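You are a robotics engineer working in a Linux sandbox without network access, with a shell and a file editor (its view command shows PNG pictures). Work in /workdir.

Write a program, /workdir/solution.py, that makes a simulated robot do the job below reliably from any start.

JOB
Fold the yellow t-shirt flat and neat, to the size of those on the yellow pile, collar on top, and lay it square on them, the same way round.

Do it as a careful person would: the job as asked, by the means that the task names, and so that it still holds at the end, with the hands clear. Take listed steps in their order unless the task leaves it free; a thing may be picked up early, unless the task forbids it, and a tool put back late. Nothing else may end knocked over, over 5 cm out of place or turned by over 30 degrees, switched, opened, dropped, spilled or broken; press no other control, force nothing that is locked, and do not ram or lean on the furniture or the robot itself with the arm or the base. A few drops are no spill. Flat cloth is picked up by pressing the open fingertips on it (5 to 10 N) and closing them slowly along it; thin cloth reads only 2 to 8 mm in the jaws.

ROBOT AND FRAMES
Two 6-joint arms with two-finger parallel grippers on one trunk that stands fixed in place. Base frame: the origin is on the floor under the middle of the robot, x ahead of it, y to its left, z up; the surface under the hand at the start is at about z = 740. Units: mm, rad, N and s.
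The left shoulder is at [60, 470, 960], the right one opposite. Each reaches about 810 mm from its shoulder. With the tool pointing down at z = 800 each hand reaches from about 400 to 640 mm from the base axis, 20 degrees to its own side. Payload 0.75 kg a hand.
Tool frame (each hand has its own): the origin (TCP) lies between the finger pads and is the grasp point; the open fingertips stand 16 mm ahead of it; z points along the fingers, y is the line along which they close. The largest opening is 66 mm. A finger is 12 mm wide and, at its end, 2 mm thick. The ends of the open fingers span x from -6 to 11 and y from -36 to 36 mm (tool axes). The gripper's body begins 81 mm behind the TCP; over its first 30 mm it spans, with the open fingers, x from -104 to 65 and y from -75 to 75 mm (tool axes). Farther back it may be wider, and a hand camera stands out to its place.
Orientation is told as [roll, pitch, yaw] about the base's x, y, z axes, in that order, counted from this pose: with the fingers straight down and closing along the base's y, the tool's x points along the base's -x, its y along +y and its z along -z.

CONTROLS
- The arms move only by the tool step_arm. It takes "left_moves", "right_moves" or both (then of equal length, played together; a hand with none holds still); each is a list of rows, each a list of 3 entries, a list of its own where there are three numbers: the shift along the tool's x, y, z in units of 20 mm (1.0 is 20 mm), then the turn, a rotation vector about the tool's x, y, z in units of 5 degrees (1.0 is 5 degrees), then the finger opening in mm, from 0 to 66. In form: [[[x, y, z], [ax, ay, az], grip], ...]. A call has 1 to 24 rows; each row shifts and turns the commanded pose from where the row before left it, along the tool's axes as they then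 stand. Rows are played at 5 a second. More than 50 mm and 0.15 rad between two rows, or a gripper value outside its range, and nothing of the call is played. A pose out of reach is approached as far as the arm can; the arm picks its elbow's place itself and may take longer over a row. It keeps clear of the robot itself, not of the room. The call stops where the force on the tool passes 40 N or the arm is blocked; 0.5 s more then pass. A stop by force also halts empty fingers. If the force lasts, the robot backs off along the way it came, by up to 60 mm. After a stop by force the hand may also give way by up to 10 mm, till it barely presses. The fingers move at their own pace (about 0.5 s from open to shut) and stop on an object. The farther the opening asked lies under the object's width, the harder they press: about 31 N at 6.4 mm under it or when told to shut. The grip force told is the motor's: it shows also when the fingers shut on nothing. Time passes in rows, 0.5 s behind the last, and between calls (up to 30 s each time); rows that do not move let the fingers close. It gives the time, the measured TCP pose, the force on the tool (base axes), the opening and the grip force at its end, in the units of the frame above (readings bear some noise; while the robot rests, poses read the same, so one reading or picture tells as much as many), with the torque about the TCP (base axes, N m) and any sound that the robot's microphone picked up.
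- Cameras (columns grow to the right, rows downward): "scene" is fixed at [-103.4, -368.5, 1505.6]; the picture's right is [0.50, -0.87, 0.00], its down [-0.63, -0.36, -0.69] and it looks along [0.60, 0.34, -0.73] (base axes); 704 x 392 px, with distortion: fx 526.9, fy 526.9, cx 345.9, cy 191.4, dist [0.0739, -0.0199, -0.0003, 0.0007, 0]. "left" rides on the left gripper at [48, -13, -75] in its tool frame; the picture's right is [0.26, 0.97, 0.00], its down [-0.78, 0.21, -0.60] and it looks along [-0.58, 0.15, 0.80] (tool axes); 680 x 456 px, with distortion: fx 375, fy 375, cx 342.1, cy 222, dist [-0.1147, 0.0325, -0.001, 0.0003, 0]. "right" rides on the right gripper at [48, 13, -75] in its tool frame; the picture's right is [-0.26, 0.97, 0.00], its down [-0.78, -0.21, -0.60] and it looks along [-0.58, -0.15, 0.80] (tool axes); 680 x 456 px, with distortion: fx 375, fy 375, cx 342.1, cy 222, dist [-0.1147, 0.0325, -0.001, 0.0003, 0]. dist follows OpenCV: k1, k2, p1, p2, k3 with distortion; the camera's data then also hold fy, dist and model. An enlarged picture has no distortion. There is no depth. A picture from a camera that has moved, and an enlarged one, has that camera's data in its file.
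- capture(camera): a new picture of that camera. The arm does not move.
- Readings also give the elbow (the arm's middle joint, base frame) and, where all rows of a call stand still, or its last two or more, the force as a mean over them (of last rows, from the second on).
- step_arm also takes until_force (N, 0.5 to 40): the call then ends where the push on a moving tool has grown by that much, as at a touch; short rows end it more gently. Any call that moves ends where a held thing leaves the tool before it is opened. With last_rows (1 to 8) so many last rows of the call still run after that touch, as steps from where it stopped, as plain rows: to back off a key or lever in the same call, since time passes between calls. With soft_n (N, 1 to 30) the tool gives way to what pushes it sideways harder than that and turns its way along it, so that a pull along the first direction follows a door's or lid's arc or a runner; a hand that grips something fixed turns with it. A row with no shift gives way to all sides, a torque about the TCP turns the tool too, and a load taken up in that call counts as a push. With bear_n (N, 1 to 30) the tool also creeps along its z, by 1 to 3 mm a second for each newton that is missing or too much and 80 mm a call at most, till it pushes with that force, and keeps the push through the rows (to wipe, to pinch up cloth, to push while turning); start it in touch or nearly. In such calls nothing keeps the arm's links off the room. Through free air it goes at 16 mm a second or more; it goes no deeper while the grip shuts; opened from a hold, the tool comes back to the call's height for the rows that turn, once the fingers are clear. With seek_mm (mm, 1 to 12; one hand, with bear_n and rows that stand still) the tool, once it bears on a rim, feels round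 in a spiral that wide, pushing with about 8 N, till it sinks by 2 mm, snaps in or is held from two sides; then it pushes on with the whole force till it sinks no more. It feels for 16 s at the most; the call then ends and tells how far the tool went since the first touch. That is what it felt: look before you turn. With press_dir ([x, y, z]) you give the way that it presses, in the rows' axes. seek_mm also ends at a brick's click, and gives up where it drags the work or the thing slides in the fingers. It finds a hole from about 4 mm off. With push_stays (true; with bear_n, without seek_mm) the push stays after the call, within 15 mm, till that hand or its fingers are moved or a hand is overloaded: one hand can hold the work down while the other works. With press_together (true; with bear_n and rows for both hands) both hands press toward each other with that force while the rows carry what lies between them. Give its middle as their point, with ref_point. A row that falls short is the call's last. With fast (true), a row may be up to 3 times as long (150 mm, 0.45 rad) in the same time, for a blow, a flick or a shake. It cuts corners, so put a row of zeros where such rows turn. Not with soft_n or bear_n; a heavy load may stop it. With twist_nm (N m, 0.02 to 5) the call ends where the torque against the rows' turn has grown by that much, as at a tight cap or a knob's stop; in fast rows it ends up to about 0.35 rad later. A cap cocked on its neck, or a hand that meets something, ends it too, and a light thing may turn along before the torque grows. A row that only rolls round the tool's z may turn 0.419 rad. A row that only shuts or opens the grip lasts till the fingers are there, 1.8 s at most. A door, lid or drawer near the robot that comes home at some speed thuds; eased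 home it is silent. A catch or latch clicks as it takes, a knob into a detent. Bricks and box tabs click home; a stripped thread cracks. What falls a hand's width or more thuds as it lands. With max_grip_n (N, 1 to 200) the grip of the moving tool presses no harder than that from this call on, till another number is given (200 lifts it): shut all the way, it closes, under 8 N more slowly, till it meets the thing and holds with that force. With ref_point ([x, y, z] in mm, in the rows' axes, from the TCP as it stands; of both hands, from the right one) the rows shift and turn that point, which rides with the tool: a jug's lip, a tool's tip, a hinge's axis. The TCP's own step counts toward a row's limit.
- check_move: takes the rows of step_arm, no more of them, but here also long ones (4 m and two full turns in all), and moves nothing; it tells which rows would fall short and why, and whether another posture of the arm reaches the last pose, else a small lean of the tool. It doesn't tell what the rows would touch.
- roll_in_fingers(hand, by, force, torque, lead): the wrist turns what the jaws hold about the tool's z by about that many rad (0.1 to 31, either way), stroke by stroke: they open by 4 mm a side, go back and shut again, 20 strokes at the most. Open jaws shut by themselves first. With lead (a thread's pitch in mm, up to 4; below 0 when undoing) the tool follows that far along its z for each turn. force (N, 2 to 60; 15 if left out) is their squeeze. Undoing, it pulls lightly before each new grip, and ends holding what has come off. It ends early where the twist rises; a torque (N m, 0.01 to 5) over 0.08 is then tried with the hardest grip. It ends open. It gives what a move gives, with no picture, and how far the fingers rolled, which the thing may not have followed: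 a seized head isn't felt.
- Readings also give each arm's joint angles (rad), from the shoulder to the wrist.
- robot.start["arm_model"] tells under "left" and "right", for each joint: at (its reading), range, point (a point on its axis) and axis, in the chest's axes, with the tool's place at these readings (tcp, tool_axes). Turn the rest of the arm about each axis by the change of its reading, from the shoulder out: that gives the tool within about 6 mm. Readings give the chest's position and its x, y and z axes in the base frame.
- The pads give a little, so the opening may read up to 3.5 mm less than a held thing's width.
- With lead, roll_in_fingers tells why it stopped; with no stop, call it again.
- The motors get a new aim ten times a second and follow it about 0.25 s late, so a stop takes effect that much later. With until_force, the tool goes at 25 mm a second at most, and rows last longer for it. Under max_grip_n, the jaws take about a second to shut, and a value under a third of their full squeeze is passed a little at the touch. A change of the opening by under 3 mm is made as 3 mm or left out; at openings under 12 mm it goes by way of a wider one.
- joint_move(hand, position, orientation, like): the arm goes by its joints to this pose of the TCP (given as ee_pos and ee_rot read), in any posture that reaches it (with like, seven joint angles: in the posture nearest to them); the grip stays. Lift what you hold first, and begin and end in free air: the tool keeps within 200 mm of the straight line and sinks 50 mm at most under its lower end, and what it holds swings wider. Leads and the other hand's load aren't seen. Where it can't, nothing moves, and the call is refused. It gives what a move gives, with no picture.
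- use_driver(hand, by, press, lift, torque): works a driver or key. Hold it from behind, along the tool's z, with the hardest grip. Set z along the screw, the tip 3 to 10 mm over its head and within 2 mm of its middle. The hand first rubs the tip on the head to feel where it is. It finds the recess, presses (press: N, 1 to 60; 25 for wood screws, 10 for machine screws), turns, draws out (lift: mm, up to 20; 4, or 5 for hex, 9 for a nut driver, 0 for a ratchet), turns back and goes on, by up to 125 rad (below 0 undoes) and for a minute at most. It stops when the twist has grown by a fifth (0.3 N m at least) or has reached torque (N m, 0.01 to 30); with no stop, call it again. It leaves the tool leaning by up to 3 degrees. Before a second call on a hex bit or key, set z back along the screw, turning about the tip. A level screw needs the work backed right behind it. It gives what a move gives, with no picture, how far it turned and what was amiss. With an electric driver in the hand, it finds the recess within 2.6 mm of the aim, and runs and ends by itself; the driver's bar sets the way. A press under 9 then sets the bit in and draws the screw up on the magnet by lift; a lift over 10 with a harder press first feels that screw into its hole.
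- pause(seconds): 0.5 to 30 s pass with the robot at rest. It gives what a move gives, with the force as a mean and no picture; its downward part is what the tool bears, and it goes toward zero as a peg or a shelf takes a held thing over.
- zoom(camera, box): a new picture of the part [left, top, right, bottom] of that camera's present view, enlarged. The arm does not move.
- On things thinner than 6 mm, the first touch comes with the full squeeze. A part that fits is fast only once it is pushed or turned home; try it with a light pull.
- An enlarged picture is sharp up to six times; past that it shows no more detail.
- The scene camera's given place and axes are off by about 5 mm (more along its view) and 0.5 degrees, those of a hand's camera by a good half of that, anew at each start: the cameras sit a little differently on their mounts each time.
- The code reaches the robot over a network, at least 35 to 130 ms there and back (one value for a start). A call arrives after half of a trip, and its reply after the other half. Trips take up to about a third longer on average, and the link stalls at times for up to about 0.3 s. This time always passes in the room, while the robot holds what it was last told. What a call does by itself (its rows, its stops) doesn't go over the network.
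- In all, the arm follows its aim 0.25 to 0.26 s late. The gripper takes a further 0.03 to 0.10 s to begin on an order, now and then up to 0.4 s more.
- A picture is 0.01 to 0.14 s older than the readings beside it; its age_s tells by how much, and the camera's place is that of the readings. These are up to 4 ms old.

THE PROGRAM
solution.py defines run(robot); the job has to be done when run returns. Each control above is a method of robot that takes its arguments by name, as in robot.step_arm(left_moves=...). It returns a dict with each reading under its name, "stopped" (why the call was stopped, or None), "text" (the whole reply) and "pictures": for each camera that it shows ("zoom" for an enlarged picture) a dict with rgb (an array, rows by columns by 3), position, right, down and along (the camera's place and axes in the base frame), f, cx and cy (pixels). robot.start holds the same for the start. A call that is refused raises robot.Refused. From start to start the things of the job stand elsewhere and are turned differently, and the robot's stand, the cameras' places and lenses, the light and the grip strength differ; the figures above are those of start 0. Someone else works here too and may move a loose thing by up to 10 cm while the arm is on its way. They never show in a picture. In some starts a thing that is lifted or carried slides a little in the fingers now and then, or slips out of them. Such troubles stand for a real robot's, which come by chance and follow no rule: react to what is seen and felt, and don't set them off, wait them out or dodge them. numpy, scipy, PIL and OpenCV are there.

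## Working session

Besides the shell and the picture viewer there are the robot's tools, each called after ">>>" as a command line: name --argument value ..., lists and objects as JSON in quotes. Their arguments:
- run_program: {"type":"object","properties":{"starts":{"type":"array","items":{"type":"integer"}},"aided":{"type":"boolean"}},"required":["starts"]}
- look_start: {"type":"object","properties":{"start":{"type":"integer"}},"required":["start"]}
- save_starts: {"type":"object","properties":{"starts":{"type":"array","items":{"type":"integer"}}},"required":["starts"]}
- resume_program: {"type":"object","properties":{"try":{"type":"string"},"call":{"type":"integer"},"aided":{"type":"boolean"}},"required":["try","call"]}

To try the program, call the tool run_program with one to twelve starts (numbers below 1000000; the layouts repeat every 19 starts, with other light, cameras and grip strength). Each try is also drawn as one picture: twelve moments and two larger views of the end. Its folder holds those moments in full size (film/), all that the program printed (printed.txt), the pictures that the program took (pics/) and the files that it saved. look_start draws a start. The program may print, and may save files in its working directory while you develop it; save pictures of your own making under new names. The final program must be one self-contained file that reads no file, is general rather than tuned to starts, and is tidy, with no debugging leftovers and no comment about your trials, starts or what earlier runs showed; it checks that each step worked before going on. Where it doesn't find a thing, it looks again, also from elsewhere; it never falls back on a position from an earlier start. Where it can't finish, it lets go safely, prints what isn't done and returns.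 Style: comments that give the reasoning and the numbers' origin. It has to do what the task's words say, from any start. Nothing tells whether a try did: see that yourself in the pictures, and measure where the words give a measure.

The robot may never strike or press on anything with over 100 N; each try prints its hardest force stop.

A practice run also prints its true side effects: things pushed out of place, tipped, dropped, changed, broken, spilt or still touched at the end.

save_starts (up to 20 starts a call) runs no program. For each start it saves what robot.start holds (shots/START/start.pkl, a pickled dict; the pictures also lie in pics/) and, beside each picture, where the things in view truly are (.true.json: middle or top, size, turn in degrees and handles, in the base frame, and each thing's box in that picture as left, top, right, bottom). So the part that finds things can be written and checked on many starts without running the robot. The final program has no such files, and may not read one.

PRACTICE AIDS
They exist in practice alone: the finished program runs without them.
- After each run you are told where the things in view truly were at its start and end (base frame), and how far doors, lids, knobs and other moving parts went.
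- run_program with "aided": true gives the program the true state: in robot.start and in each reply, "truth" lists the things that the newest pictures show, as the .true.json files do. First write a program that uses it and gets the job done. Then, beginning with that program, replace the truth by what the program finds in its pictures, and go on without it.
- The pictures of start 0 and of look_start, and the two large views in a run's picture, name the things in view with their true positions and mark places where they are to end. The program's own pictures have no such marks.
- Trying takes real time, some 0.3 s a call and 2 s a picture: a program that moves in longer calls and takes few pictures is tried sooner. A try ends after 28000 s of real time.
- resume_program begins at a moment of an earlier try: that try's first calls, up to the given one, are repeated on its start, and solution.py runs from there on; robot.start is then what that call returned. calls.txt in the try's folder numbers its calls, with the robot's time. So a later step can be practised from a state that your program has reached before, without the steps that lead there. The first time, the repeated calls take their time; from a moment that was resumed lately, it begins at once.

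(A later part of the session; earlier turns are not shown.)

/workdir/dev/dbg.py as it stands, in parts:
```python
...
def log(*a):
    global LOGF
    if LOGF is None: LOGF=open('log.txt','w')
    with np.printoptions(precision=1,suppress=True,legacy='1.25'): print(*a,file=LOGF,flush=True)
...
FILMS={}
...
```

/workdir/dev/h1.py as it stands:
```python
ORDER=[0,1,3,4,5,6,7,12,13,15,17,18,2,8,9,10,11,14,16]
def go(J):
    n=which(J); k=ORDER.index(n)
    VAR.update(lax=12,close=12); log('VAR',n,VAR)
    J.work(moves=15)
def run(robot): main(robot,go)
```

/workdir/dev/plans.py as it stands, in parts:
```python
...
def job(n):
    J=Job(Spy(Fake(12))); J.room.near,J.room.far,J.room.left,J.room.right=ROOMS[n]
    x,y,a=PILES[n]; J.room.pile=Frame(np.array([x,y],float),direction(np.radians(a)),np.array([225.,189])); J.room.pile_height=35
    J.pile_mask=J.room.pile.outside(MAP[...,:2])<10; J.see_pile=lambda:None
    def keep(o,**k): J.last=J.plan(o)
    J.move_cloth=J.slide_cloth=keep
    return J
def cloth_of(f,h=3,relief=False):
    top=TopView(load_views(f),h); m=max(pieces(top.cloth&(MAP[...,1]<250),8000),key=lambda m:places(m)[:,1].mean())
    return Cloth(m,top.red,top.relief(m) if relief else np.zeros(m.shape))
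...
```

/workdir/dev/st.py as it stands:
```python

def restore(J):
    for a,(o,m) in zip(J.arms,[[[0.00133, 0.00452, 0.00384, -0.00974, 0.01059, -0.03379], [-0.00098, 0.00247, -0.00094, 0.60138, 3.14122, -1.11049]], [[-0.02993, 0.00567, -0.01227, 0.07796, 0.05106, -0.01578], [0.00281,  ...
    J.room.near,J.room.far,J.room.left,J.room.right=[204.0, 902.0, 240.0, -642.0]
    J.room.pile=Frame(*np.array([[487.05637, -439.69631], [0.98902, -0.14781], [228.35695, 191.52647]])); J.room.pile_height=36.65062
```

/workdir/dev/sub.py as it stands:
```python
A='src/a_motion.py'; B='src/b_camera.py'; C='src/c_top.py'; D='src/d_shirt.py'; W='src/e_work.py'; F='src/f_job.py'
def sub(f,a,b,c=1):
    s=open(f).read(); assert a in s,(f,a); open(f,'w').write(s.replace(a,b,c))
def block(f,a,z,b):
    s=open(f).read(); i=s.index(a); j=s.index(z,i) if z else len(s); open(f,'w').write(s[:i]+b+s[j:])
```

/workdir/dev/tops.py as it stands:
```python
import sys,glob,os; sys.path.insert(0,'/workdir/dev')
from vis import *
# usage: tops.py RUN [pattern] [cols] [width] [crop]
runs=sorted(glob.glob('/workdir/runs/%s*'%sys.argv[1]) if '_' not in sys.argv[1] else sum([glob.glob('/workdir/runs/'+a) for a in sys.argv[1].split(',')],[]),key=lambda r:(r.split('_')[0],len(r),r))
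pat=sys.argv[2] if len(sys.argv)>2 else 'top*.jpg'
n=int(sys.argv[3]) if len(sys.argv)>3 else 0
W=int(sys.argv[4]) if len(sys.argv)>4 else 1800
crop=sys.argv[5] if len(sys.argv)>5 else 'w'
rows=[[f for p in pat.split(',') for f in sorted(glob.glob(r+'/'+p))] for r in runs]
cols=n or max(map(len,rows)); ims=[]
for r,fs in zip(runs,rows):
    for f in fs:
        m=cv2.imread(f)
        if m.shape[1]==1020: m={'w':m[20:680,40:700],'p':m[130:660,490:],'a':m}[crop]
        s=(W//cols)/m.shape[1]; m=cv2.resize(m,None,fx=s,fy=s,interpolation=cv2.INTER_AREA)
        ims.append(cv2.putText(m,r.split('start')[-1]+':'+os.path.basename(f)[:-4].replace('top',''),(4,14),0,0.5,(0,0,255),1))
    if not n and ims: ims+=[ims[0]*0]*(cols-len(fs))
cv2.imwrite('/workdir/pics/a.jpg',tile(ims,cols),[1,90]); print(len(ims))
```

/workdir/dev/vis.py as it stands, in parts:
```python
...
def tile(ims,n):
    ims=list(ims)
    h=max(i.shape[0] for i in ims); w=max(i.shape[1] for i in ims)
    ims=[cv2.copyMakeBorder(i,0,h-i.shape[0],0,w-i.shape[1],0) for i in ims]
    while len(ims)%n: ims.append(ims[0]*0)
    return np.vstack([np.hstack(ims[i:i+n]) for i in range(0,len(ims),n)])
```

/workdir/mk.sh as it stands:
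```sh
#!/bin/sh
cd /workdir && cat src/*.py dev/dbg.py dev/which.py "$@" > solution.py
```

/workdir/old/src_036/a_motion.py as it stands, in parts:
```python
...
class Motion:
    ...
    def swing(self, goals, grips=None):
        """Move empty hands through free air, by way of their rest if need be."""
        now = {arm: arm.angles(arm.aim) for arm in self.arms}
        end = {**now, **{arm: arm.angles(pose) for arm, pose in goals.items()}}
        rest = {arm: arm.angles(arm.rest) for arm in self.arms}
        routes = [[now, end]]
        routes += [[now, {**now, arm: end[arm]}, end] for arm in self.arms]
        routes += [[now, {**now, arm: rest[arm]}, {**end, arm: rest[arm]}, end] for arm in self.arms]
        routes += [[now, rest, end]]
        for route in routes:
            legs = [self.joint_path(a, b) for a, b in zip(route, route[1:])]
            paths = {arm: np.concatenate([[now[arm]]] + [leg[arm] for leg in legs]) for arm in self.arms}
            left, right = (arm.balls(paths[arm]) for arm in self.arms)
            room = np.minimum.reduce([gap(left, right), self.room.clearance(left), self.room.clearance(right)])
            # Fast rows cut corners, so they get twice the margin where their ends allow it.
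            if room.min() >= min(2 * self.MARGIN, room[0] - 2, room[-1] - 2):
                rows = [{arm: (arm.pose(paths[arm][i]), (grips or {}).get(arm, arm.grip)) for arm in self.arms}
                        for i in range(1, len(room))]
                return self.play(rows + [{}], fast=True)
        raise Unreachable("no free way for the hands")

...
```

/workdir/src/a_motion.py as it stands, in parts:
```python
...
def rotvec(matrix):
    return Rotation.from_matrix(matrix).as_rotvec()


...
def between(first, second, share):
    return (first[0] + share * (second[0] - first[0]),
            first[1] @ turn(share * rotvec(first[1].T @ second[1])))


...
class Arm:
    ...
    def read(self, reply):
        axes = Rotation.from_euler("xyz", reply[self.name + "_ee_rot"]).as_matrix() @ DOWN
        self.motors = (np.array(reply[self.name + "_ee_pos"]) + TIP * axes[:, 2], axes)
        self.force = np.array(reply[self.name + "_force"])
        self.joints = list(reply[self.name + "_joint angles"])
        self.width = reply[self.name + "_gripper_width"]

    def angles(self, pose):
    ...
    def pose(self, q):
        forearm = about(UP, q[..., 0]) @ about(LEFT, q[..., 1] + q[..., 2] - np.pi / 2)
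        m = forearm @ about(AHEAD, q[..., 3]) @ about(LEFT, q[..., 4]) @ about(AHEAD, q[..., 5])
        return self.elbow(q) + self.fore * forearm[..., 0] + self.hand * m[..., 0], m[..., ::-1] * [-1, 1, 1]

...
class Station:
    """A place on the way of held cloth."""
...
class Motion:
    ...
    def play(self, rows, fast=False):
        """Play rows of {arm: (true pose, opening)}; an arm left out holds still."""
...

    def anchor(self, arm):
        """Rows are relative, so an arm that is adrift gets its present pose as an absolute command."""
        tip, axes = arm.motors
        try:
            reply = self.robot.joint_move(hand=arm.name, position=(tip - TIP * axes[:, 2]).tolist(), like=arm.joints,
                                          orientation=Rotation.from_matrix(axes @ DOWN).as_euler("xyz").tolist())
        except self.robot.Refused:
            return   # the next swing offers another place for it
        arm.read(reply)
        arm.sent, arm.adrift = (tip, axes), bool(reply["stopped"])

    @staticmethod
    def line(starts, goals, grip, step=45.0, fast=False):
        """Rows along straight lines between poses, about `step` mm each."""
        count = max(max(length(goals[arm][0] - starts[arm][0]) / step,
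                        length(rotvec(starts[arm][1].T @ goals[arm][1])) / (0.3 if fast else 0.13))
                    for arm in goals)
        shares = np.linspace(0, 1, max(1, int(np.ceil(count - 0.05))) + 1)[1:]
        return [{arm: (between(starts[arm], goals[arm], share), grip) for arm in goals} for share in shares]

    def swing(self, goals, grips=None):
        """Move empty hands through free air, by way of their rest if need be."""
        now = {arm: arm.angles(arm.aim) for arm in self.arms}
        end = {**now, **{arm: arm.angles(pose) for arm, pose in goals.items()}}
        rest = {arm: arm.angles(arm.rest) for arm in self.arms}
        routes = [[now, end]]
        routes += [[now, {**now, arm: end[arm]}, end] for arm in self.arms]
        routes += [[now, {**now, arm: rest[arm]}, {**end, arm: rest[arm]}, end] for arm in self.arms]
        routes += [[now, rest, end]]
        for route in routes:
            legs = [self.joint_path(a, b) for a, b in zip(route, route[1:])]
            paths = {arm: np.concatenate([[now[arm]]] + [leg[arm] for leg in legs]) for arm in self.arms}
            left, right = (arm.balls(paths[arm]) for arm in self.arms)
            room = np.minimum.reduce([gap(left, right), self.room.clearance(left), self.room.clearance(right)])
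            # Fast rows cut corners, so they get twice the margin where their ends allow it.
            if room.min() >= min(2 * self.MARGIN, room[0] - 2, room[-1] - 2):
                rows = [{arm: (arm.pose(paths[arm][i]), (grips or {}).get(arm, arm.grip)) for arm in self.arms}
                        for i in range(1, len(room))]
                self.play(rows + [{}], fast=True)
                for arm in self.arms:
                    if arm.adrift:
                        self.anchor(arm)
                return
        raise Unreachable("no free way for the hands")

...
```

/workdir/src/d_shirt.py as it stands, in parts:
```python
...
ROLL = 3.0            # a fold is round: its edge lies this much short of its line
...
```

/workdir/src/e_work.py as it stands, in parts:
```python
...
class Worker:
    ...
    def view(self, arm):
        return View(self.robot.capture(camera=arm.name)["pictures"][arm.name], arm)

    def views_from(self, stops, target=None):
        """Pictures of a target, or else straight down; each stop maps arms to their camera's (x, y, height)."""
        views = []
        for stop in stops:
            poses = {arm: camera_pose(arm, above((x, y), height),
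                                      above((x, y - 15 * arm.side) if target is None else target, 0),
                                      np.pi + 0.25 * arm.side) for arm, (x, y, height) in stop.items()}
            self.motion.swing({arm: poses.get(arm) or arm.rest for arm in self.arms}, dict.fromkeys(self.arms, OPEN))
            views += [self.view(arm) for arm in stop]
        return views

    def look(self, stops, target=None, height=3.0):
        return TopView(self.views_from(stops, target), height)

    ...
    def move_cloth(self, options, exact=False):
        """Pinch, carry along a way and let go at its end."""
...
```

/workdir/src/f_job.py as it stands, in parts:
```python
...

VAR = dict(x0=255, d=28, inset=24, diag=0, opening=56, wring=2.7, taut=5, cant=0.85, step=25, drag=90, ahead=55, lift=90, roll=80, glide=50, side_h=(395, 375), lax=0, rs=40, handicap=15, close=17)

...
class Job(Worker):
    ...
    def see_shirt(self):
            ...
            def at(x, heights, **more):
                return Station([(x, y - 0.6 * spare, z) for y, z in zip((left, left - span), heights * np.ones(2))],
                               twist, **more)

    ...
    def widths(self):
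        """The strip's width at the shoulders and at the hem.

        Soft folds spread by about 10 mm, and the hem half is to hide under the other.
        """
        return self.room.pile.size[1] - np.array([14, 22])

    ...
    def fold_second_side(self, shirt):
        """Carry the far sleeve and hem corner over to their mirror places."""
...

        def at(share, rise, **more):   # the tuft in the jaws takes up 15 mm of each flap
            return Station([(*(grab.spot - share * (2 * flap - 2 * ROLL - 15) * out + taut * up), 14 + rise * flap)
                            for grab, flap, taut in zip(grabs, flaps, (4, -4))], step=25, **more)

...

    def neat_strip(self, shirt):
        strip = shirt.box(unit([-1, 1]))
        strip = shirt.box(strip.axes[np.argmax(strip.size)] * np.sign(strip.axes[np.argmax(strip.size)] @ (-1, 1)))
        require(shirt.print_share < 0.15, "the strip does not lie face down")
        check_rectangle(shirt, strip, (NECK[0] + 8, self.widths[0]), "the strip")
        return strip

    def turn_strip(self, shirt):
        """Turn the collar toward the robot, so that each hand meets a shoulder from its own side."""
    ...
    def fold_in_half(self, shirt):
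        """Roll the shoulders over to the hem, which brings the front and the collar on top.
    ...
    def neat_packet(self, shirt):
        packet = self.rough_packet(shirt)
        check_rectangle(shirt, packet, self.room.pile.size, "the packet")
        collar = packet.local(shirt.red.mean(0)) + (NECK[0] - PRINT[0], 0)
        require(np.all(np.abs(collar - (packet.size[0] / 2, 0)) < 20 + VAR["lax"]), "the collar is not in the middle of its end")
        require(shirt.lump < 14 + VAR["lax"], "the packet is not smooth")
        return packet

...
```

>>> resume_program --try "036_start17" --call 143 --aided true

```text
start 17: the program ran to its end; ended at 262 s after 63 calls; force stops 0; side effects: none; picture: runs/038_start17/film.png
truly, at the start (base frame, mm): yellow t-shirt middle [407.0, -105.0, 762.0], its own corners (two of the hem, then the upper outer ends) [[354.0, -121.0, 743.0], [412.0, -100.0, 742.0], [430.0, -172.0, 741.0], [382.0, 15.0, 742.0]], the middle of its top edge [458.0, -78.0, 742.0], 22% lying open; folded yellow t-shirt middle [495.0, -438.0, 771.0], turned -99.0 degrees; folded yellow t-shirt middle [492.0, -451.0, 750.0], turned -102.0 degrees
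truly, at the end (base frame, mm): yellow t-shirt middle [526.0, 3.0, 755.0], its own corners (two of the hem, then the upper outer ends) [[571.0, 26.0, 748.0], [576.0, -26.0, 746.0], [590.0, 49.0, 756.0], [566.0, 11.0, 752.0]], the middle of its top edge [656.0, -14.0, 742.0], 27% lying open
```

```bash
cd /workdir && cat > dev/lg.sh <<'EOF'
#!/bin/sh
grep -vE "w 6[56]\S* \|.*w 6[56]" /workdir/runs/$1*/log.txt | sed "s/'corners.*top_z/top_z/; s/array//g; s/ real [0-9]*//; s/\.0\([],]\)/\1/g; s/  */ /g" | cut -c1-220
EOF
chmod +x dev/lg.sh; head -5 runs/038_start17/log.txt; dev/lg.sh 038; python3 dev/tops.py 038 'top*.jpg' 3 1800; cp pics/a.jpg pics/b.jpg;  python3 dev/tops.py 038 'snap*.jpg' 4 2000
```

```text
Room [204.0, 902.0, 240.0, -642.0]
  #1 rows 4 t 197.4 real 1 | l at [ 475  129 1138] err [-3  5  8] F [ 1 -3  2] w 66.0 | r at [ 490 -170 1149] err [-3 -1  6] F [4 5 4] w 66.0
  #2 rows 0 t 198.2 real 2 | l at [ 475  129 1135] err [-2  4  5] F [ 0 -1  1] w 66.0 | r at [ 490 -170 1147] err [-3 -1  4] F [6 7 6] w 66.0
  #5 rows 4 t 199.8 real 5 | l at [ 415  156 1144] err [  5  -6 -13] F [ 7 -9  5] w 66.0 | r at [ 408 -220 1158] err [-2  2  1] F [6 8 6] w 66.0
LOOK 1 start area 0.52 print 0.00 H [ 3.3  9.2 14.5 17.6 21.9] call 8 middle [355.7 -15.5]
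Room [204, 902, 240, -642]
LOOK 1 start area 0.52 print 0.00 H [ 3.3 9.2 14.5 17.6 21.9] call 8 middle [355.7 -15.5]
TRUTH start {'centre': [363, -2, 748], top_z': 772, 'own_corners': [[387, -223, 751], [335, -226, 747], [430, 102, 751], [347, 115, 755]], 'lies_open': 0.49, 'neck': [364, 192, 742]}
 RECT the strip [359.5 -15.5] 88.0 [438.6 184.9] bulges [ 4.2 13.1 6. ] fill 0.89 lump 7.7 print 
 plan cost 3.55 cpu 0.5 [('l', 'off', 0, 'z0', ([ 0., -0.]), 'z1', ([ 0.2, -0. ])), ('r', 'off', 30, 'z0', ([0., 0.]), 'z1', ([0.6, 0.3]))] to [[339, 0, 4], [584, 0, 4]]
MOVE [('l', ([364.2, 119.4]), 178.0), ('r', ([ 355.7, -125.4]), 178.0)]
 #12 rows 3 t 207.7 | l at [363 121 744] err [-3 2 -3] F [-1 2 3] w 62.0 | r at [ 358 -125 743] err [ 3 7 12] F [0 0 5] w 62.0
 #13 rows 1 t 208.5 | l at [363 120 742] err [-3 1 -2] F [-1 2 4] w 62.0 | r at [ 358 -124 743] err [ 3 7 14] F [-1 -3 9] w 62.0
 #14 rows 1 t 209.2 | l at [364 120 742] err [-2 1 0] F [-5 4 9] w 62.0 | r at [ 358 -124 742] err [ 3 7 14] F [-1 -3 11] w 62.0
 #15 rows 18 t 213.6 | l at [341 6 742] err [2 6 0] F [-5 9 8] w 62.0 | r at [586 6 749] err [ 1 6 20] F [-7 -8 9] w 62.0
 #16 rows 1 t 214.3 | l at [343 1 741] err [5 7 0] F [-4 10 10] w 62.3 | r at [586 6 749] err [ 2 6 20] F [-8 -8 10] w 62.0
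 #17 rows 1 t 215.1 | l at [343 1 741] err [5 7 0] F [-3 10 8] w 62.3 | r at [584 5 749] err [ 2 12 20] F [7 9 4] w 61.7
 #18 rows 1 t 215.9 | l at [343 1 741] err [5 7 0] F [-3 10 9] w 62.3 | r at [583 4 748] err [ 0 15 20] F [ 7 10 4] w 61.7
 #19 rows 4 t 217.3 | l at [335 2 806] err [ -2 7 -26] F [ 1 -1 -3] w 62.0 | r at [579 -8 810] err [-3 4 -9] F [ 5 6 -4] w 62.0
LOOK 2 turned area 0.52 print 0.00 H [ 2.2 8.1 12.1 14.9 20.6] call 26 middle [471.3 -4.9]
TRUTH turned {'centre': [464, -1, 747], top_z': 772, 'own_corners': [[679, 15, 751], [685, -28, 747], [361, 66, 748], [350, -17, 755]], 'lies_open': 0.49, 'neck': [272, 0, 742]}
 RECT the strip [474.5 -4.1] 178.0 [433.4 184.9] bulges [7. 8.3 6.1] fill 0.89 lump 9.1 print 
 plan cost 1.57 cpu 1.1 [('l', 'off', 0, 'z0', ([-0. , -0.3]), 'z1', ([ 0.3, -0.7])), ('r', 'off', 0, 'z0', ([0. , 0.6]), 'z1', ([0.5, 0.7]))] to [[635, 57, 32], [620, -77, 32]]
MOVE [('l', ([294.1, 66.7]), 178.0), ('r', ([279.8, -57.3]), 178.0)]
 #27 rows 14 t 230.7 | l at [288 68 821] err [-6 1 -2] F [0 0 3] w 56.1 | r at [277 -53 836] err [-2 4 13] F [1 0 3] w 55.8
 #28 rows 2 t 231.6 | l at [290 67 768] err [-4 0 0] F [1 0 3] w 56.1 | r at [280 -54 778] err [ 1 3 10] F [-2 -2 4] w 55.8
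 #30 rows 3 t 233.1 | l at [294 70 743] err [-4 4 0] F [-4 6 10] w 55.8 | r at [280 -55 747] err [ 1 6 13] F [-3 -4 9] w 55.8
 #31 rows 8 t 235.3 | l at [300 69 743] err [ 2 2 -2] F [-2 3 6] w 4.7 | r at [284 -55 747] err [ 5 6 12] F [2 2 4] w 3.7
 #32 rows 2 t 236.4 | l at [294 72 746] err [ 0 5 -13] F [ 5 -6 -4] w 4.7 | r at [281 -54 761] err [1 3 3] F [ 4 4 -6] w 3.7
 #33 rows 3 t 237.6 | l at [274 72 765] err [ -3 3 -15] F [ 5 -6 -6] w 4.3 | r at [263 -55 780] err [0 3 1] F [ 3 4 -6] w 3.7
 #35 rows 3 t 239.2 | l at [256 74 788] err [ -5 3 -13] F [ 2 -4 -5] w 4.3 | r at [245 -56 804] err [-2 3 3] F [ 3 4 -6] w 3.7
 #37 rows 3 t 240.5 | l at [238 77 809] err [ -7 3 -14] F [ 2 -4 -6] w 4.3 | r at [230 -56 825] err [0 4 2] F [ 2 6 -6] w 3.7
 #39 rows 3 t 241.7 | l at [268 76 821] err [-9 3 -7] F [-2 0 0] w 4.3 | r at [259 -59 838] err [-3 3 9] F [-2 -1 2] w 3.4
 #41 rows 3 t 243.0 | l at [324 71 820] err [-9 1 -6] F [-4 2 3] w 4.3 | r at [315 -60 836] err [-4 4 10] F [-4 -2 2] w 3.4
 #43 rows 3 t 244.3 | l at [381 67 818] err [-9 0 -6] F [-6 1 2] w 4.3 | r at [370 -62 833] err [-5 4 9] F [-4 -2 1] w 3.4
 #45 rows 3 t 245.6 | l at [434 63 816] err [-11 -2 -5] F [-6 3 2] w 4.3 | r at [424 -62 831] err [-7 7 10] F [-4 -3 3] w 3.4
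 #47 rows 3 t 246.8 | l at [492 59 812] err [-12 -4 -8] F [-7 4 3] w 4.3 | r at [481 -63 829] err [-8 9 9] F [-4 -1 3] w 3.4
 #49 rows 3 t 248.1 | l at [553 55 811] err [-11 -5 -9] F [-8 2 3] w 4.3 | r at [541 -63 830] err [-8 11 10] F [-5 -3 3] w 3.4
 #51 rows 3 t 249.4 | l at [598 52 786] err [-11 -6 -10] F [-10 4 4] w 4.0 | r at [585 -64 806] err [-9 12 10] F [-5 -2 4] w 3.4
 #53 rows 2 t 250.5 | l at [623 51 761] err [-12 -6 -11] F [-10 3 4] w 4.0 | r at [611 -64 783] err [-9 13 10] F [-6 -4 4] w 3.4
 #55 rows 7 t 252.6 | l at [618 80 848] err [ -5 -1 -27] F [10 -6 -4] w 30.1 | r at [600 -95 865] err [-3 6 -6] F [ 7 5 -5] w 30.4
LOOK 3 half area 0.29 print 0.93 H [-1.5 17.2 23.8 29.8 42.4] call 63 middle [529.8 -4.1]
TRUTH half {'centre': [526, 3, 755], top_z': 789, 'own_corners': [[571, 26, 748], [576, -26, 746], [590, 49, 756], [566, 11, 752]], 'lies_open': 0.27, 'neck': [656, -14, 742]}
 RECT the packet [532.5 -2.3] 177.0 [249.7 173.4] bulges [1.8 5. 7. ] fill 0.91 lump 20.4 print [-123.1 2.7]
3
11
```

View /workdir/pics/b.jpg

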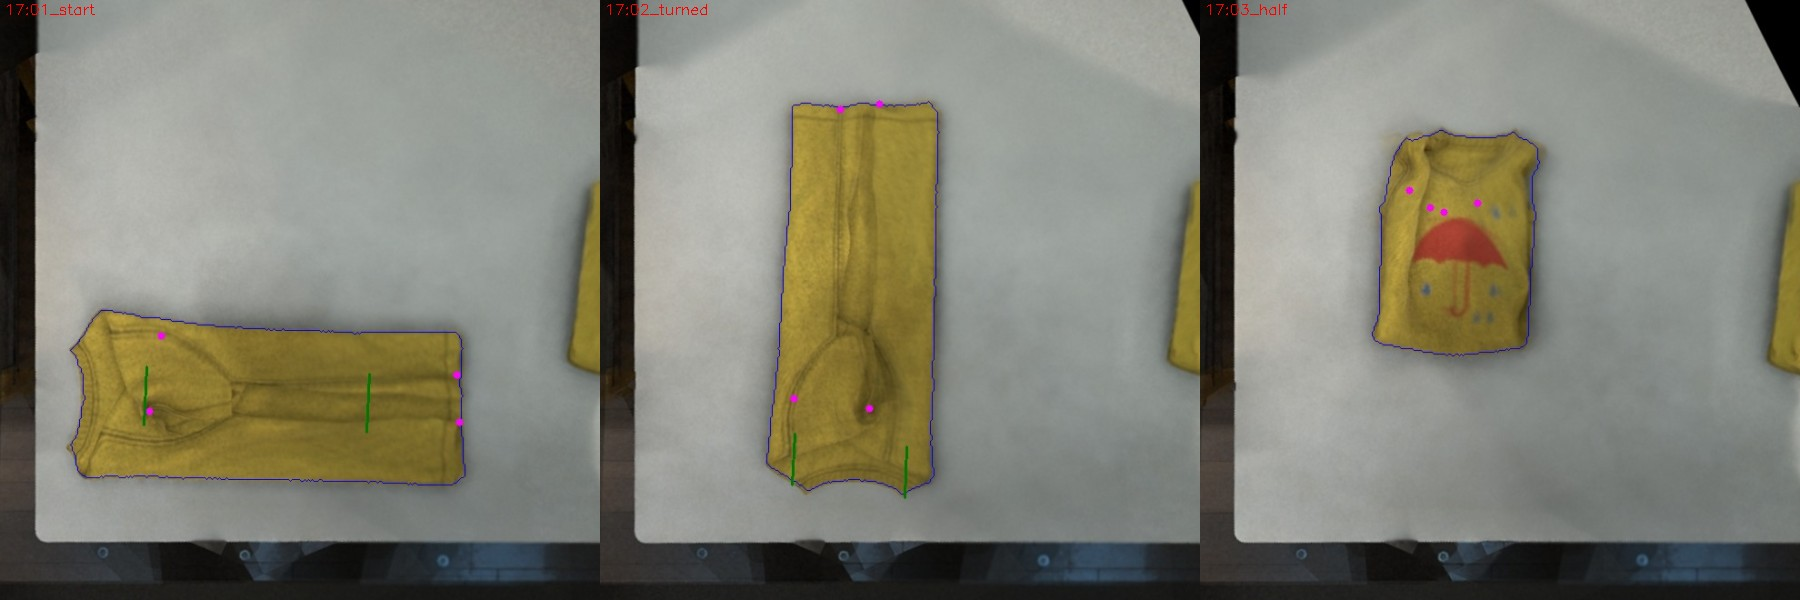

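```bash
cd /workdir && cat > dev/film.py <<'EOF'
import sys,glob; sys.path.insert(0,'/workdir/dev')
from vis import *
r=glob.glob('/workdir/runs/%s*'%sys.argv[1])[0]
ims=[cv2.resize(cv2.imread(f)[90:350,130:450],None,fx=1.5,fy=1.5,interpolation=cv2.INTER_CUBIC) for f in sorted(glob.glob(r+'/snap*.jpg'))]
for p in('top','rel'):
    m=cv2.imread(sorted(glob.glob(r+'/'+p+'*.jpg'))[-1]); ims.append(cv2.resize(m[130:455,120:520],ims[0].shape[1::-1]))
cv2.imwrite('/workdir/pics/a.jpg',tile(ims[-12:]+[ims[0]*0]*(-len(ims[-12:])%4),4),[1,90])
EOF
python3 dev/film.py 038
```

```text
(no output)
```

View /workdir/pics/a.jpg

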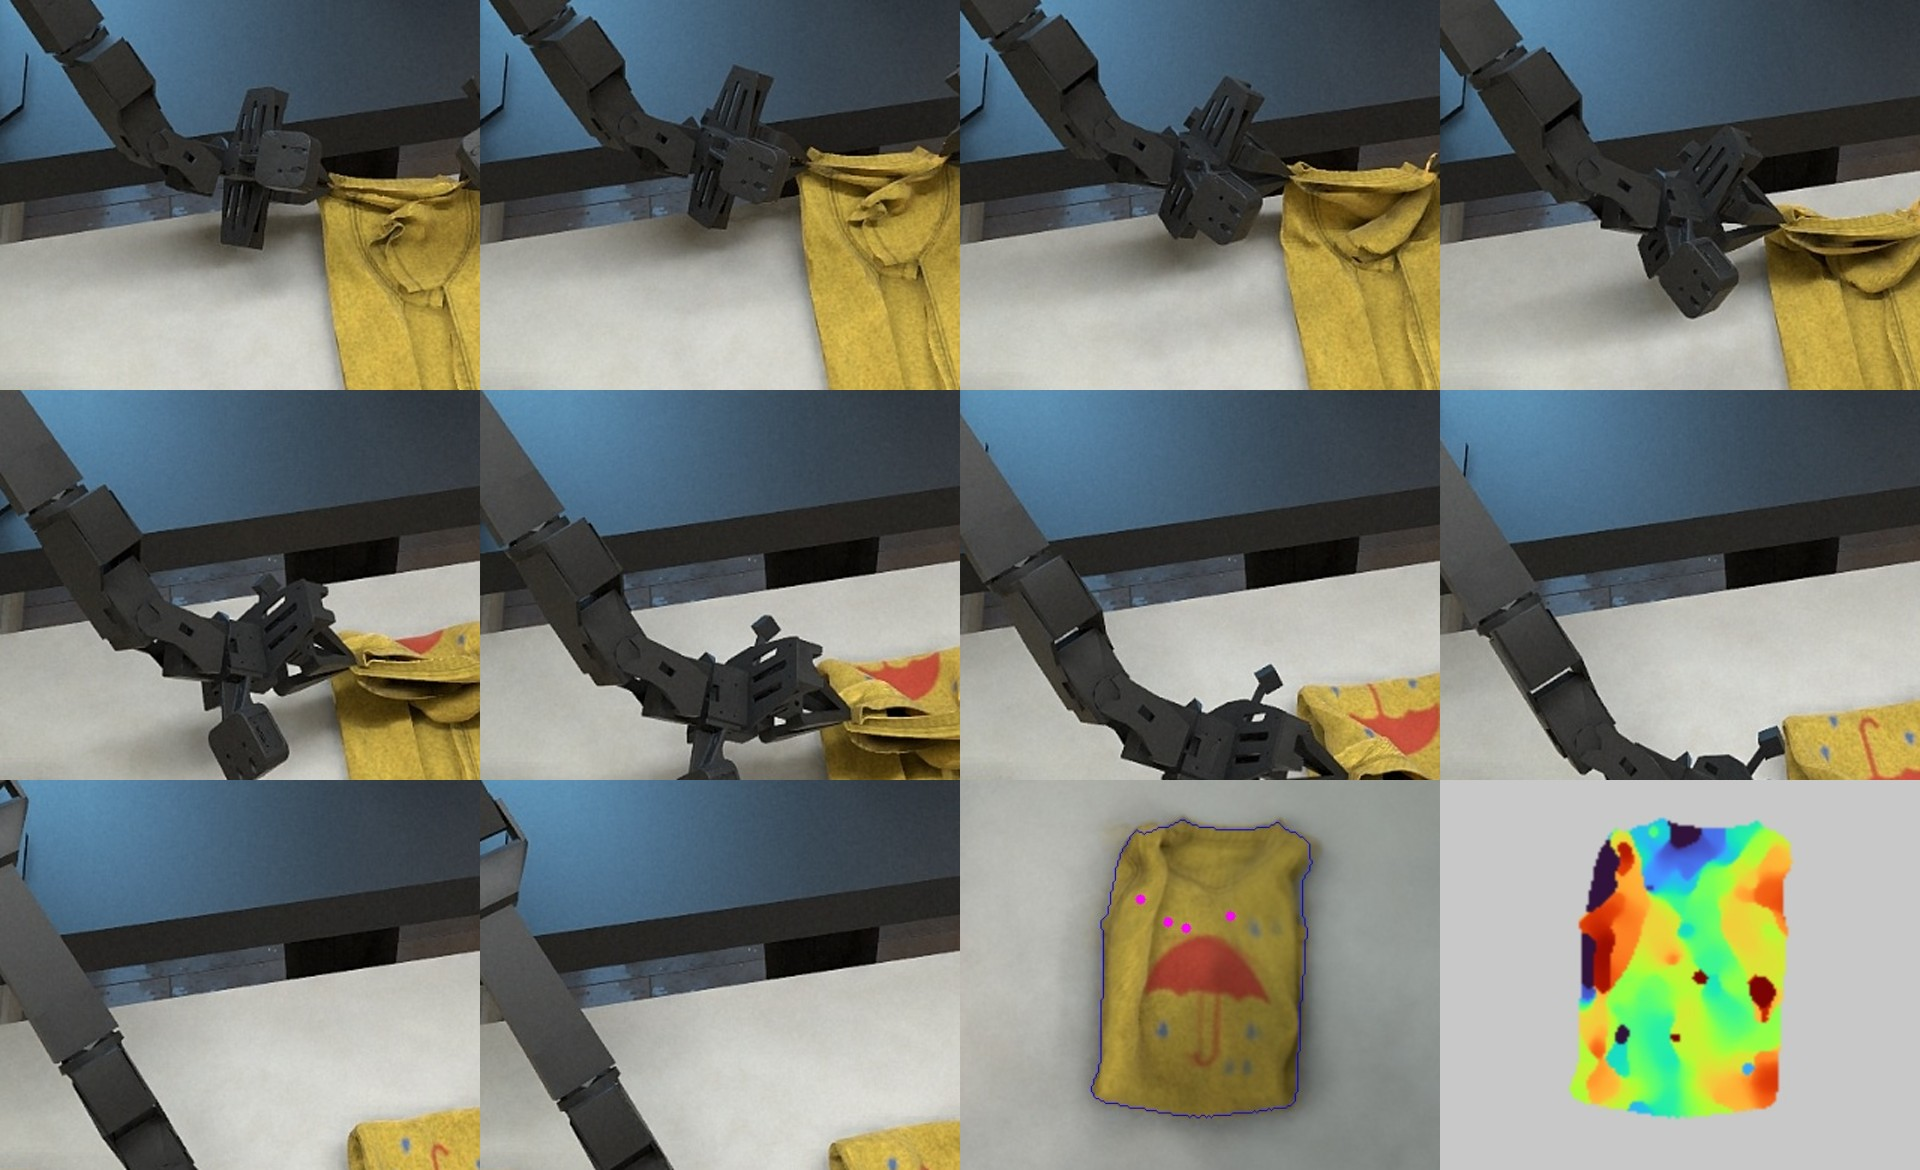

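```bash
cd /workdir && cat > /tmp/e.py <<'EOF'
exec(open('dev/sub.py').read())
sub(A,"""        self.joints = list(reply[self.name + "_joint angles"])
""","")
block(A,"    def anchor(self","    @staticmethod\n    def line",'''    def anchor(self, arm):
        """Find the commanded pose again: it lies midway between where the arm stops coming from either side."""
        q, stops = arm.angles(arm.aim), []
        for nudge in (0.03, -0.03):
            self.play([{arm: (arm.pose(angles), arm.grip)} for angles in (q + nudge, q + nudge, q)])
            stops.append(arm.motors)
        arm.sent, arm.adrift = between(*stops, 0.5), False

''')
sub(A,"""                self.play(rows + [{}], fast=True)
                for arm in self.arms:
                    if arm.adrift:
                        self.anchor(arm)
                return
""","""                return self.play(rows + [{}], fast=True)
""")
sub(W,"""            views += [self.view(arm) for arm in stop]
""","""            views += [self.view(arm) for arm in stop]
        for arm in self.arms:
            if arm.adrift:
                self.motion.anchor(arm)
""")
sub(F,"d=28, inset=24, diag=0, opening=56,","d=13, inset=17, diag=0, opening=44,")
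sub(F,"drag=90","drag=125")
EOF
python3 /tmp/e.py; cat > dev/x1.py <<'EOF'
def go(J):
    VAR.update(lax=12); J.left.adrift=True
    s0=J.left.sent; J.motion.anchor(J.left); log('anchor',J.left.sent[0]-s0[0],np.degrees(rotvec(s0[1].T@J.left.sent[1]))); J.left.sent=s0
    J.turn_strip(J.see_shirt())
    s=J.see_shirt(); FILMS['fold_in_half']=5
    J.fold_in_half(s); s=J.see_shirt(); J.neat_packet(s)
EOF
sed -i 's/\[90:350,130:450\]/[130:390,270:590]/' dev/film.py; ./mk.sh dev/st.py dev/h1.py dev/x1.py
```

```text
(no output)
```

>>> resume_program --try "036_start17" --call 143 --aided true

```text
start 17: the program ran to its end; ended at 262 s after 56 calls; force stops 0; side effects: none; picture: runs/039_start17/film.png
truly, at the start (base frame, mm): yellow t-shirt middle [407.0, -105.0, 762.0], its own corners (two of the hem, then the upper outer ends) [[354.0, -121.0, 743.0], [412.0, -100.0, 742.0], [430.0, -172.0, 741.0], [382.0, 15.0, 742.0]], the middle of its top edge [458.0, -78.0, 742.0], 22% lying open; folded yellow t-shirt middle [495.0, -438.0, 771.0], turned -99.0 degrees; folded yellow t-shirt middle [492.0, -451.0, 750.0], turned -102.0 degrees
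truly, at the end (base frame, mm): yellow t-shirt middle [502.0, -6.0, 755.0], its own corners (two of the hem, then the upper outer ends) [[578.0, 12.0, 749.0], [585.0, -36.0, 747.0], [556.0, 26.0, 749.0], [501.0, 65.0, 757.0]], the middle of its top edge [615.0, -20.0, 742.0], 28% lying open
```

```bash
cd /workdir; dev/lg.sh 039 | grep anchor; dev/lg.sh 039 | sed -n '/LOOK 2/,$p' | head -26; python3 dev/film.py 039
```

```text
anchor [-2. 3.3 4.6] [-0. -0.1 -0.2]
LOOK 2 turned area 0.51 print 0.00 H [ 3.8 10.1 13.3 15.7 21.1] call 28 middle [466.8 -7.8]
TRUTH turned {'centre': [461, -4, 747], top_z': 772, 'own_corners': [[678, 12, 751], [684, -25, 751], [354, 60, 747], [345, -24, 754]], 'lies_open': 0.49, 'neck': [266, -7, 742]}
 RECT the strip [471.1 -6.3] 179.0 [436.3 186.3] bulges [ 9.4 12.8 4.3] fill 0.87 lump 8.3 print 
 plan cost 1.48 cpu 1.2 [('l', 'off', -0, 'z0', ([-0. , -0.5]), 'z1', ([ 0.4, -0.6])), ('r', 'off', 0, 'z0', ([0. , 0.3]), 'z1', ([0.4, 0.7]))] to [[593, 75, 32], [583, -89, 32]]
MOVE [('l', ([287.1, 75.3]), 179.0), ('r', ([276.9, -78.7]), 179.0)]
 #29 rows 13 t 233.5 | l at [287 78 827] err [0 3 4] F [ 3 -4 -1] w 44.0 | r at [274 -74 836] err [-3 5 13] F [ 0 -1 3] w 44.0
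 #30 rows 2 t 234.4 | l at [290 74 778] err [ 3 -1 10] F [0 1 3] w 44.0 | r at [276 -74 780] err [-1 5 12] F [1 2 2] w 44.0
 #32 rows 3 t 236.0 | l at [289 76 745] err [ 5 0 12] F [-1 2 7] w 44.0 | r at [279 -77 743] err [ 1 7 13] F [ 0 -1 5] w 44.0
 #33 rows 1 t 236.7 | l at [290 76 745] err [ 6 -1 14] F [-3 6 11] w 44.0 | r at [279 -77 743] err [ 1 7 14] F [-4 -6 10] w 43.7
 #34 rows 8 t 238.9 | l at [293 74 745] err [ 9 -2 13] F [2 0 5] w 4.7 | r at [284 -76 743] err [ 6 7 13] F [ 1 -1 5] w 3.7
 #35 rows 2 t 239.9 | l at [289 77 759] err [1 1 1] F [ 3 -6 -6] w 3.7 | r at [277 -80 756] err [ 0 -2 -2] F [ 1 0 -5] w 3.7
 #36 rows 5 t 241.5 | l at [262 78 796] err [2 0 2] F [ 3 -5 -6] w 3.7 | r at [250 -78 794] err [1 3 0] F [ 4 5 -4] w 3.4
 #38 rows 5 t 243.4 | l at [234 82 833] err [2 1 3] F [ 4 -6 -4] w 3.7 | r at [220 -81 829] err [-2 2 -1] F [ 4 4 -4] w 3.4
 #40 rows 5 t 245.1 | l at [346 81 833] err [-1 2 9] F [-6 3 1] w 3.7 | r at [333 -81 833] err [-5 4 8] F [-3 -4 2] w 3.4
 #42 rows 5 t 247.0 | l at [454 77 830] err [-3 0 10] F [-7 3 2] w 3.7 | r at [444 -80 829] err [-4 7 9] F [-6 -3 2] w 3.4
 #44 rows 5 t 248.8 | l at [543 77 830] err [-4 1 10] F [-6 4 2] w 4.0 | r at [530 -79 829] err [-6 9 9] F [-6 -3 2] w 3.1
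 #46 rows 3 t 250.1 | l at [588 73 781] err [-5 -2 9] F [-6 3 4] w 4.0 | r at [575 -79 781] err [-8 10 8] F [-5 -2 4] w 3.1
 #48 rows 7 t 252.2 | l at [577 96 872] err [-1 2 -5] F [ 9 -5 -4] w 29.8 | r at [ 565 -106 870] err [-5 6 -5] F [ 7 4 -4] w 30.1
LOOK 3 half area 0.29 print 0.81 H [ 8.5 19.2 27.6 34.9 45. ] call 56 middle [507.1 -8.9]
TRUTH half {'centre': [502, -6, 755], top_z': 787, 'own_corners': [[578, 12, 749], [585, -36, 747], [556, 26, 749], [501, 65, 757]], 'lies_open': 0.28, 'neck': [615, -20, 742]}
 RECT the packet [509.8 -7.2] -2.0 [231.6 190.9] bulges [8.2 5.1 1.4] fill 0.89 lump 16.9 print [-142.6 -13.8]
```

View /workdir/pics/a.jpg

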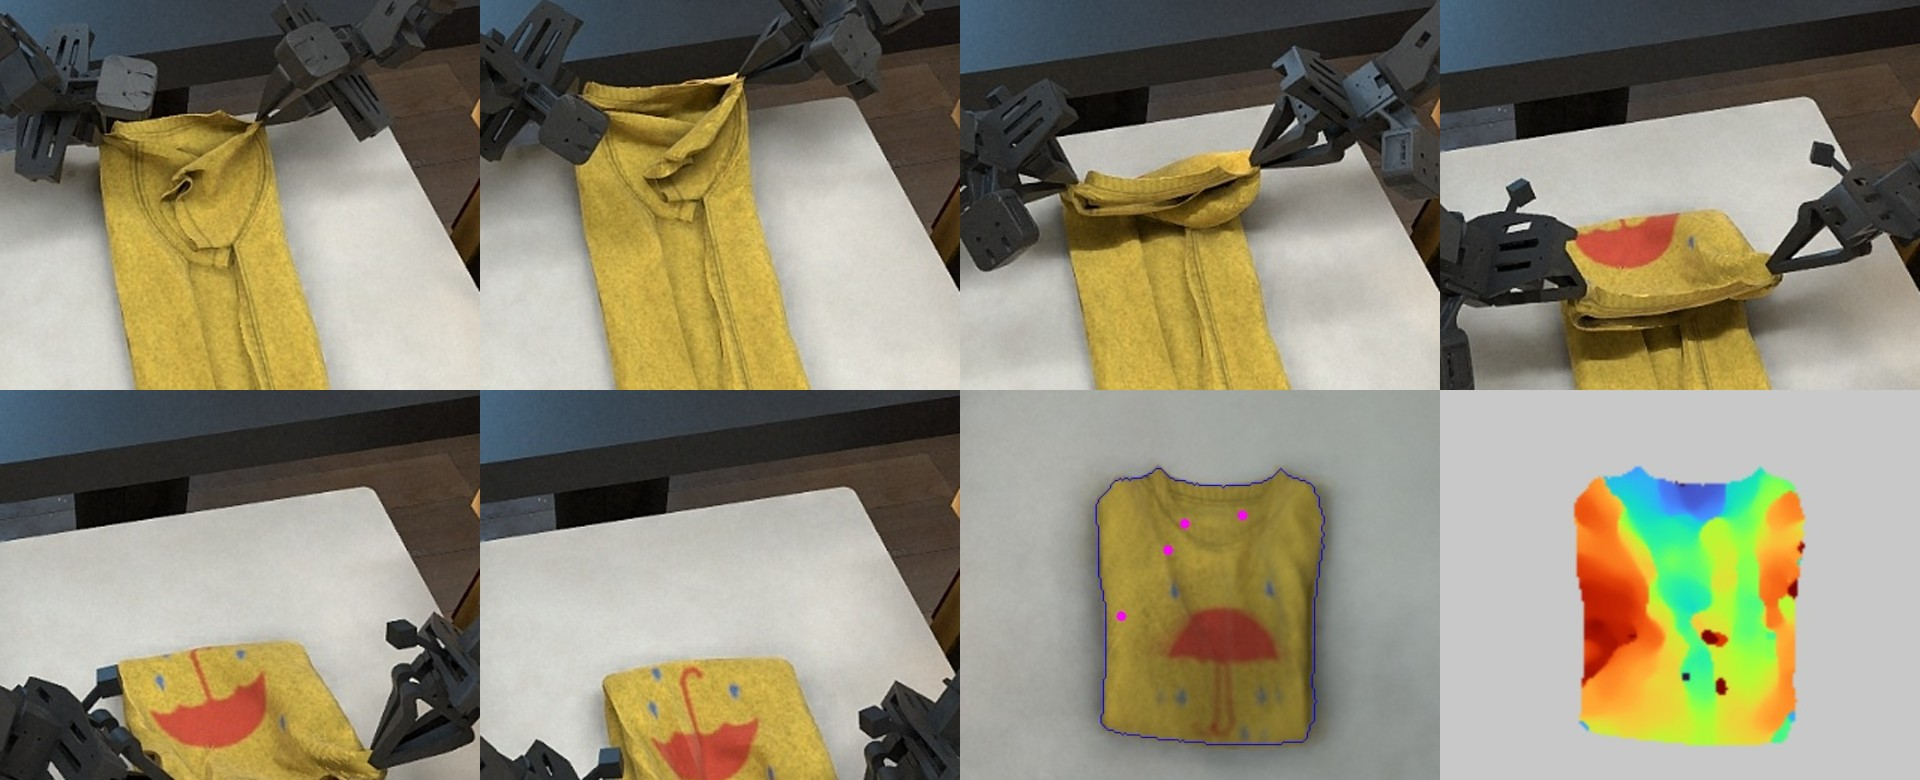

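```bash
cd /workdir && cat > /tmp/e.py <<'EOF'
exec(open('dev/sub.py').read())
block(F,"        def at(share, rise, **more):","    def neat_strip",'''        def at(share, rise, wring, **more):   # the tuft in the jaws takes up 15 mm of each flap
            return Station([(*(grab.spot - share * (2 * flap - 2 * ROLL - tuft) * out + taut * up), 18 + rise * flap)
                            for grab, flap, taut, tuft in zip(grabs, flaps, (4, -4), VAR["tuft"])],
                           step=25, wring=-wring * min(1.2 * share, 1), cant=VAR["cant2"], **more)

        self.move_cloth((grabs, [at(0.2, 0.4, wring), at(0.5, 0.55, wring), at(0.8, 0.35, wring), at(1, 0, wring, care=0.5)])
                        for wring in VAR["wring2"])

''')
sub(F,"drag=125, ahead=55, lift=90, roll=80,","drag=110, ahead=55, lift=65, roll=55, tuft=(12, 15), cant2=0.85, wring2=(2.6, 2.0),")
sub(F,"np.array([14, 22])","np.array([14, 17])")
EOF
python3 /tmp/e.py; grep -h "LOOK . first" runs/036_start{17,0,6}/log.txt; cat > /tmp/t3.py <<'EOF'
exec(open('/workdir/dev/plans.py').read())
for n,k in((17,5),(0,5),(6,6),(12,7),(13,13),(4,10)):
    J=job(n); J.fold_second_side(cloth_of(f'/workdir/runs/036_start{n}/views{k:02d}.pkl'))
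EOF
python3 /tmp/t3.py | sed 's/array//g'; cat > dev/x1.py <<'EOF'
def go(J):
    VAR.update(lax=12); FILMS['fold_second_side']=6; FILMS['fold_in_half']=6
    J.fold_second_side(J.see_shirt())
    J.turn_strip(J.see_shirt())
    J.fold_in_half(J.see_shirt()); J.neat_packet(J.see_shirt())
EOF
./mk.sh dev/st.py dev/h1.py dev/x1.py
```

```text
LOOK 5 first area 0.79 print 0.00 H [ 2.   3.3  6.4  9.9 16.1] call 127 middle [391.4 -12.4]
LOOK 5 first area 0.80 print 0.00 H [ 2.6  5.4  7.1 11.5 17.3] call 122 middle [393.1 -14.6]
LOOK 6 first area 0.80 print 0.00 H [-0.7  0.4  3.2  7.1 13.1] call 144 middle [389.2 -39.3]
  first side 7.9960020553826325 [13.8  5.5] [ 335.8 -237.2    0.3 -149.5]
  plan cost 2.56 cpu 1.4 [('l', 'off', 0.0, 'z0', ([-0. , -0.5]), 'z1', ([ 0.3, -0.2])), ('r', 'off', -15.0, 'z0', ([0.2, 0.6]), 'z1', ([ 0.2, -0. ]))] to [[329, 109, 18], [399, -218, 18]]
MOVE [('l', ([573.9,  97.6]), -2.0), ('r', ([ 480.4, -216.1]), -2.0)]
  first side 5.84963674408192 [12.7  2. ] [ 333.8 -242.8    1.3 -156.5]
  plan cost 2.54 cpu 1.5 [('l', 'off', 15.0, 'z0', ([ 0.1, -0.5]), 'z1', ([ 0.2, -0.2])), ('r', 'off', 15.0, 'z0', ([-0.1,  0.5]), 'z1', ([-0.2,  0.4]))] to [[320, 102, 18], [395, -221, 18]]
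MOVE [('l', ([575.4,  95.3]), -1.0), ('r', ([ 490.2, -218.4]), -1.0)]
  first side 2.9713509351705625 [12.8  6.6] [ 334.7 -236.8    5.8 -158.1]
  plan cost 2.77 cpu 1.4 [('l', 'off', 15.0, 'z0', ([ 0.1, -0.5]), 'z1', ([ 0.1, -0.1])), ('r', 'off', -0.0, 'z0', ([0. , 0.2]), 'z1', ([-0.3,  0.4]))] to [[323, 79, 18], [392, -241, 18]]
MOVE [('l', ([567.5,  72.8]), -0.0), ('r', ([ 491.1, -237.2]), -0.0)]
  first side 5.79893042494794 [5.8 7.1] [ 322.3 -243.8    4.1 -149.2]
  plan cost 1.99 cpu 1.4 [('l', 'off', 0.0, 'z0', ([ 0. , -0.5]), 'z1', ([ 0.3, -0.2])), ('r', 'off', 0.0, 'z0', ([-0. ,  0.5]), 'z1', ([-0.3,  0.4]))] to [[312, 90, 18], [404, -217, 18]]
MOVE [('l', ([569.4,  91.3]), 1.0), ('r', ([ 485.2, -211.3]), 1.0)]
  first side 3.7140161627258124 [6.5 7.1] [ 326.  -243.1    4.7 -149.6]
  plan cost 2.77 cpu 1.6 [('l', 'off', 15.0, 'z0', ([ 0.1, -0.5]), 'z1', ([ 0.2, -0.2])), ('r', 'off', -0.0, 'z0', ([0. , 0.2]), 'z1', ([-0.3,  0.4]))] to [[313, 85, 18], [395, -228, 18]]
MOVE [('l', ([569.6,  78.1]), -1.0), ('r', ([ 477.2, -225. ]), -1.0)]
  first side 2.214022095661619 [17.1 18.6] [ 305.8 -243.5   -3.6 -136.7]
  plan cost 2.84 cpu 1.5 [('l', 'off', 30.0, 'z0', ([ 0.3, -0.6]), 'z1', ([ 0.2, -0.3])), ('r', 'off', -0.0, 'z0', ([0. , 0.5]), 'z1', ([-0.3,  0.4]))] to [[315, 39, 18], [409, -263, 18]]
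MOVE [('l', ([571.9,  30.9]), -1.0), ('r', ([ 465.2, -259.5]), -1.0)]
```

```bash
cd /workdir && sed -i 's/taut \* up), 18 + rise \* flap)/taut * up), max(14 + rise * flap, 26))/' src/f_job.py && ./mk.sh dev/st.py dev/h1.py dev/x1.py; grep -H "LOOK . first" runs/036_start17/log.txt
```

```text
runs/036_start17/log.txt:LOOK 5 first area 0.79 print 0.00 H [ 2.   3.3  6.4  9.9 16.1] call 127 middle [391.4 -12.4]
```

>>> resume_program --try "036_start17" --call 127 --aided true

```text
start 17: the program ran to its end; ended at 264 s after 80 calls; force stops 0; side effects: none; picture: runs/040_start17/film.png
truly, at the start (base frame, mm): yellow t-shirt middle [407.0, -105.0, 762.0], its own corners (two of the hem, then the upper outer ends) [[354.0, -121.0, 743.0], [412.0, -100.0, 742.0], [430.0, -172.0, 741.0], [382.0, 15.0, 742.0]], the middle of its top edge [458.0, -78.0, 742.0], 22% lying open; folded yellow t-shirt middle [495.0, -438.0, 771.0], turned -99.0 degrees; folded yellow t-shirt middle [492.0, -451.0, 750.0], turned -102.0 degrees
truly, at the end (base frame, mm): yellow t-shirt middle [521.0, -7.0, 755.0], its own corners (two of the hem, then the upper outer ends) [[614.0, 35.0, 757.0], [601.0, -52.0, 746.0], [568.0, 48.0, 765.0], [532.0, 4.0, 749.0]], the middle of its top edge [630.0, -4.0, 755.0], 27% lying open
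truly, parts that move: fourth bench drawer slides from 0 (shut) to 360 (open) mm: 0 at the start, 0 to 0 on the way, 0 at the end
```

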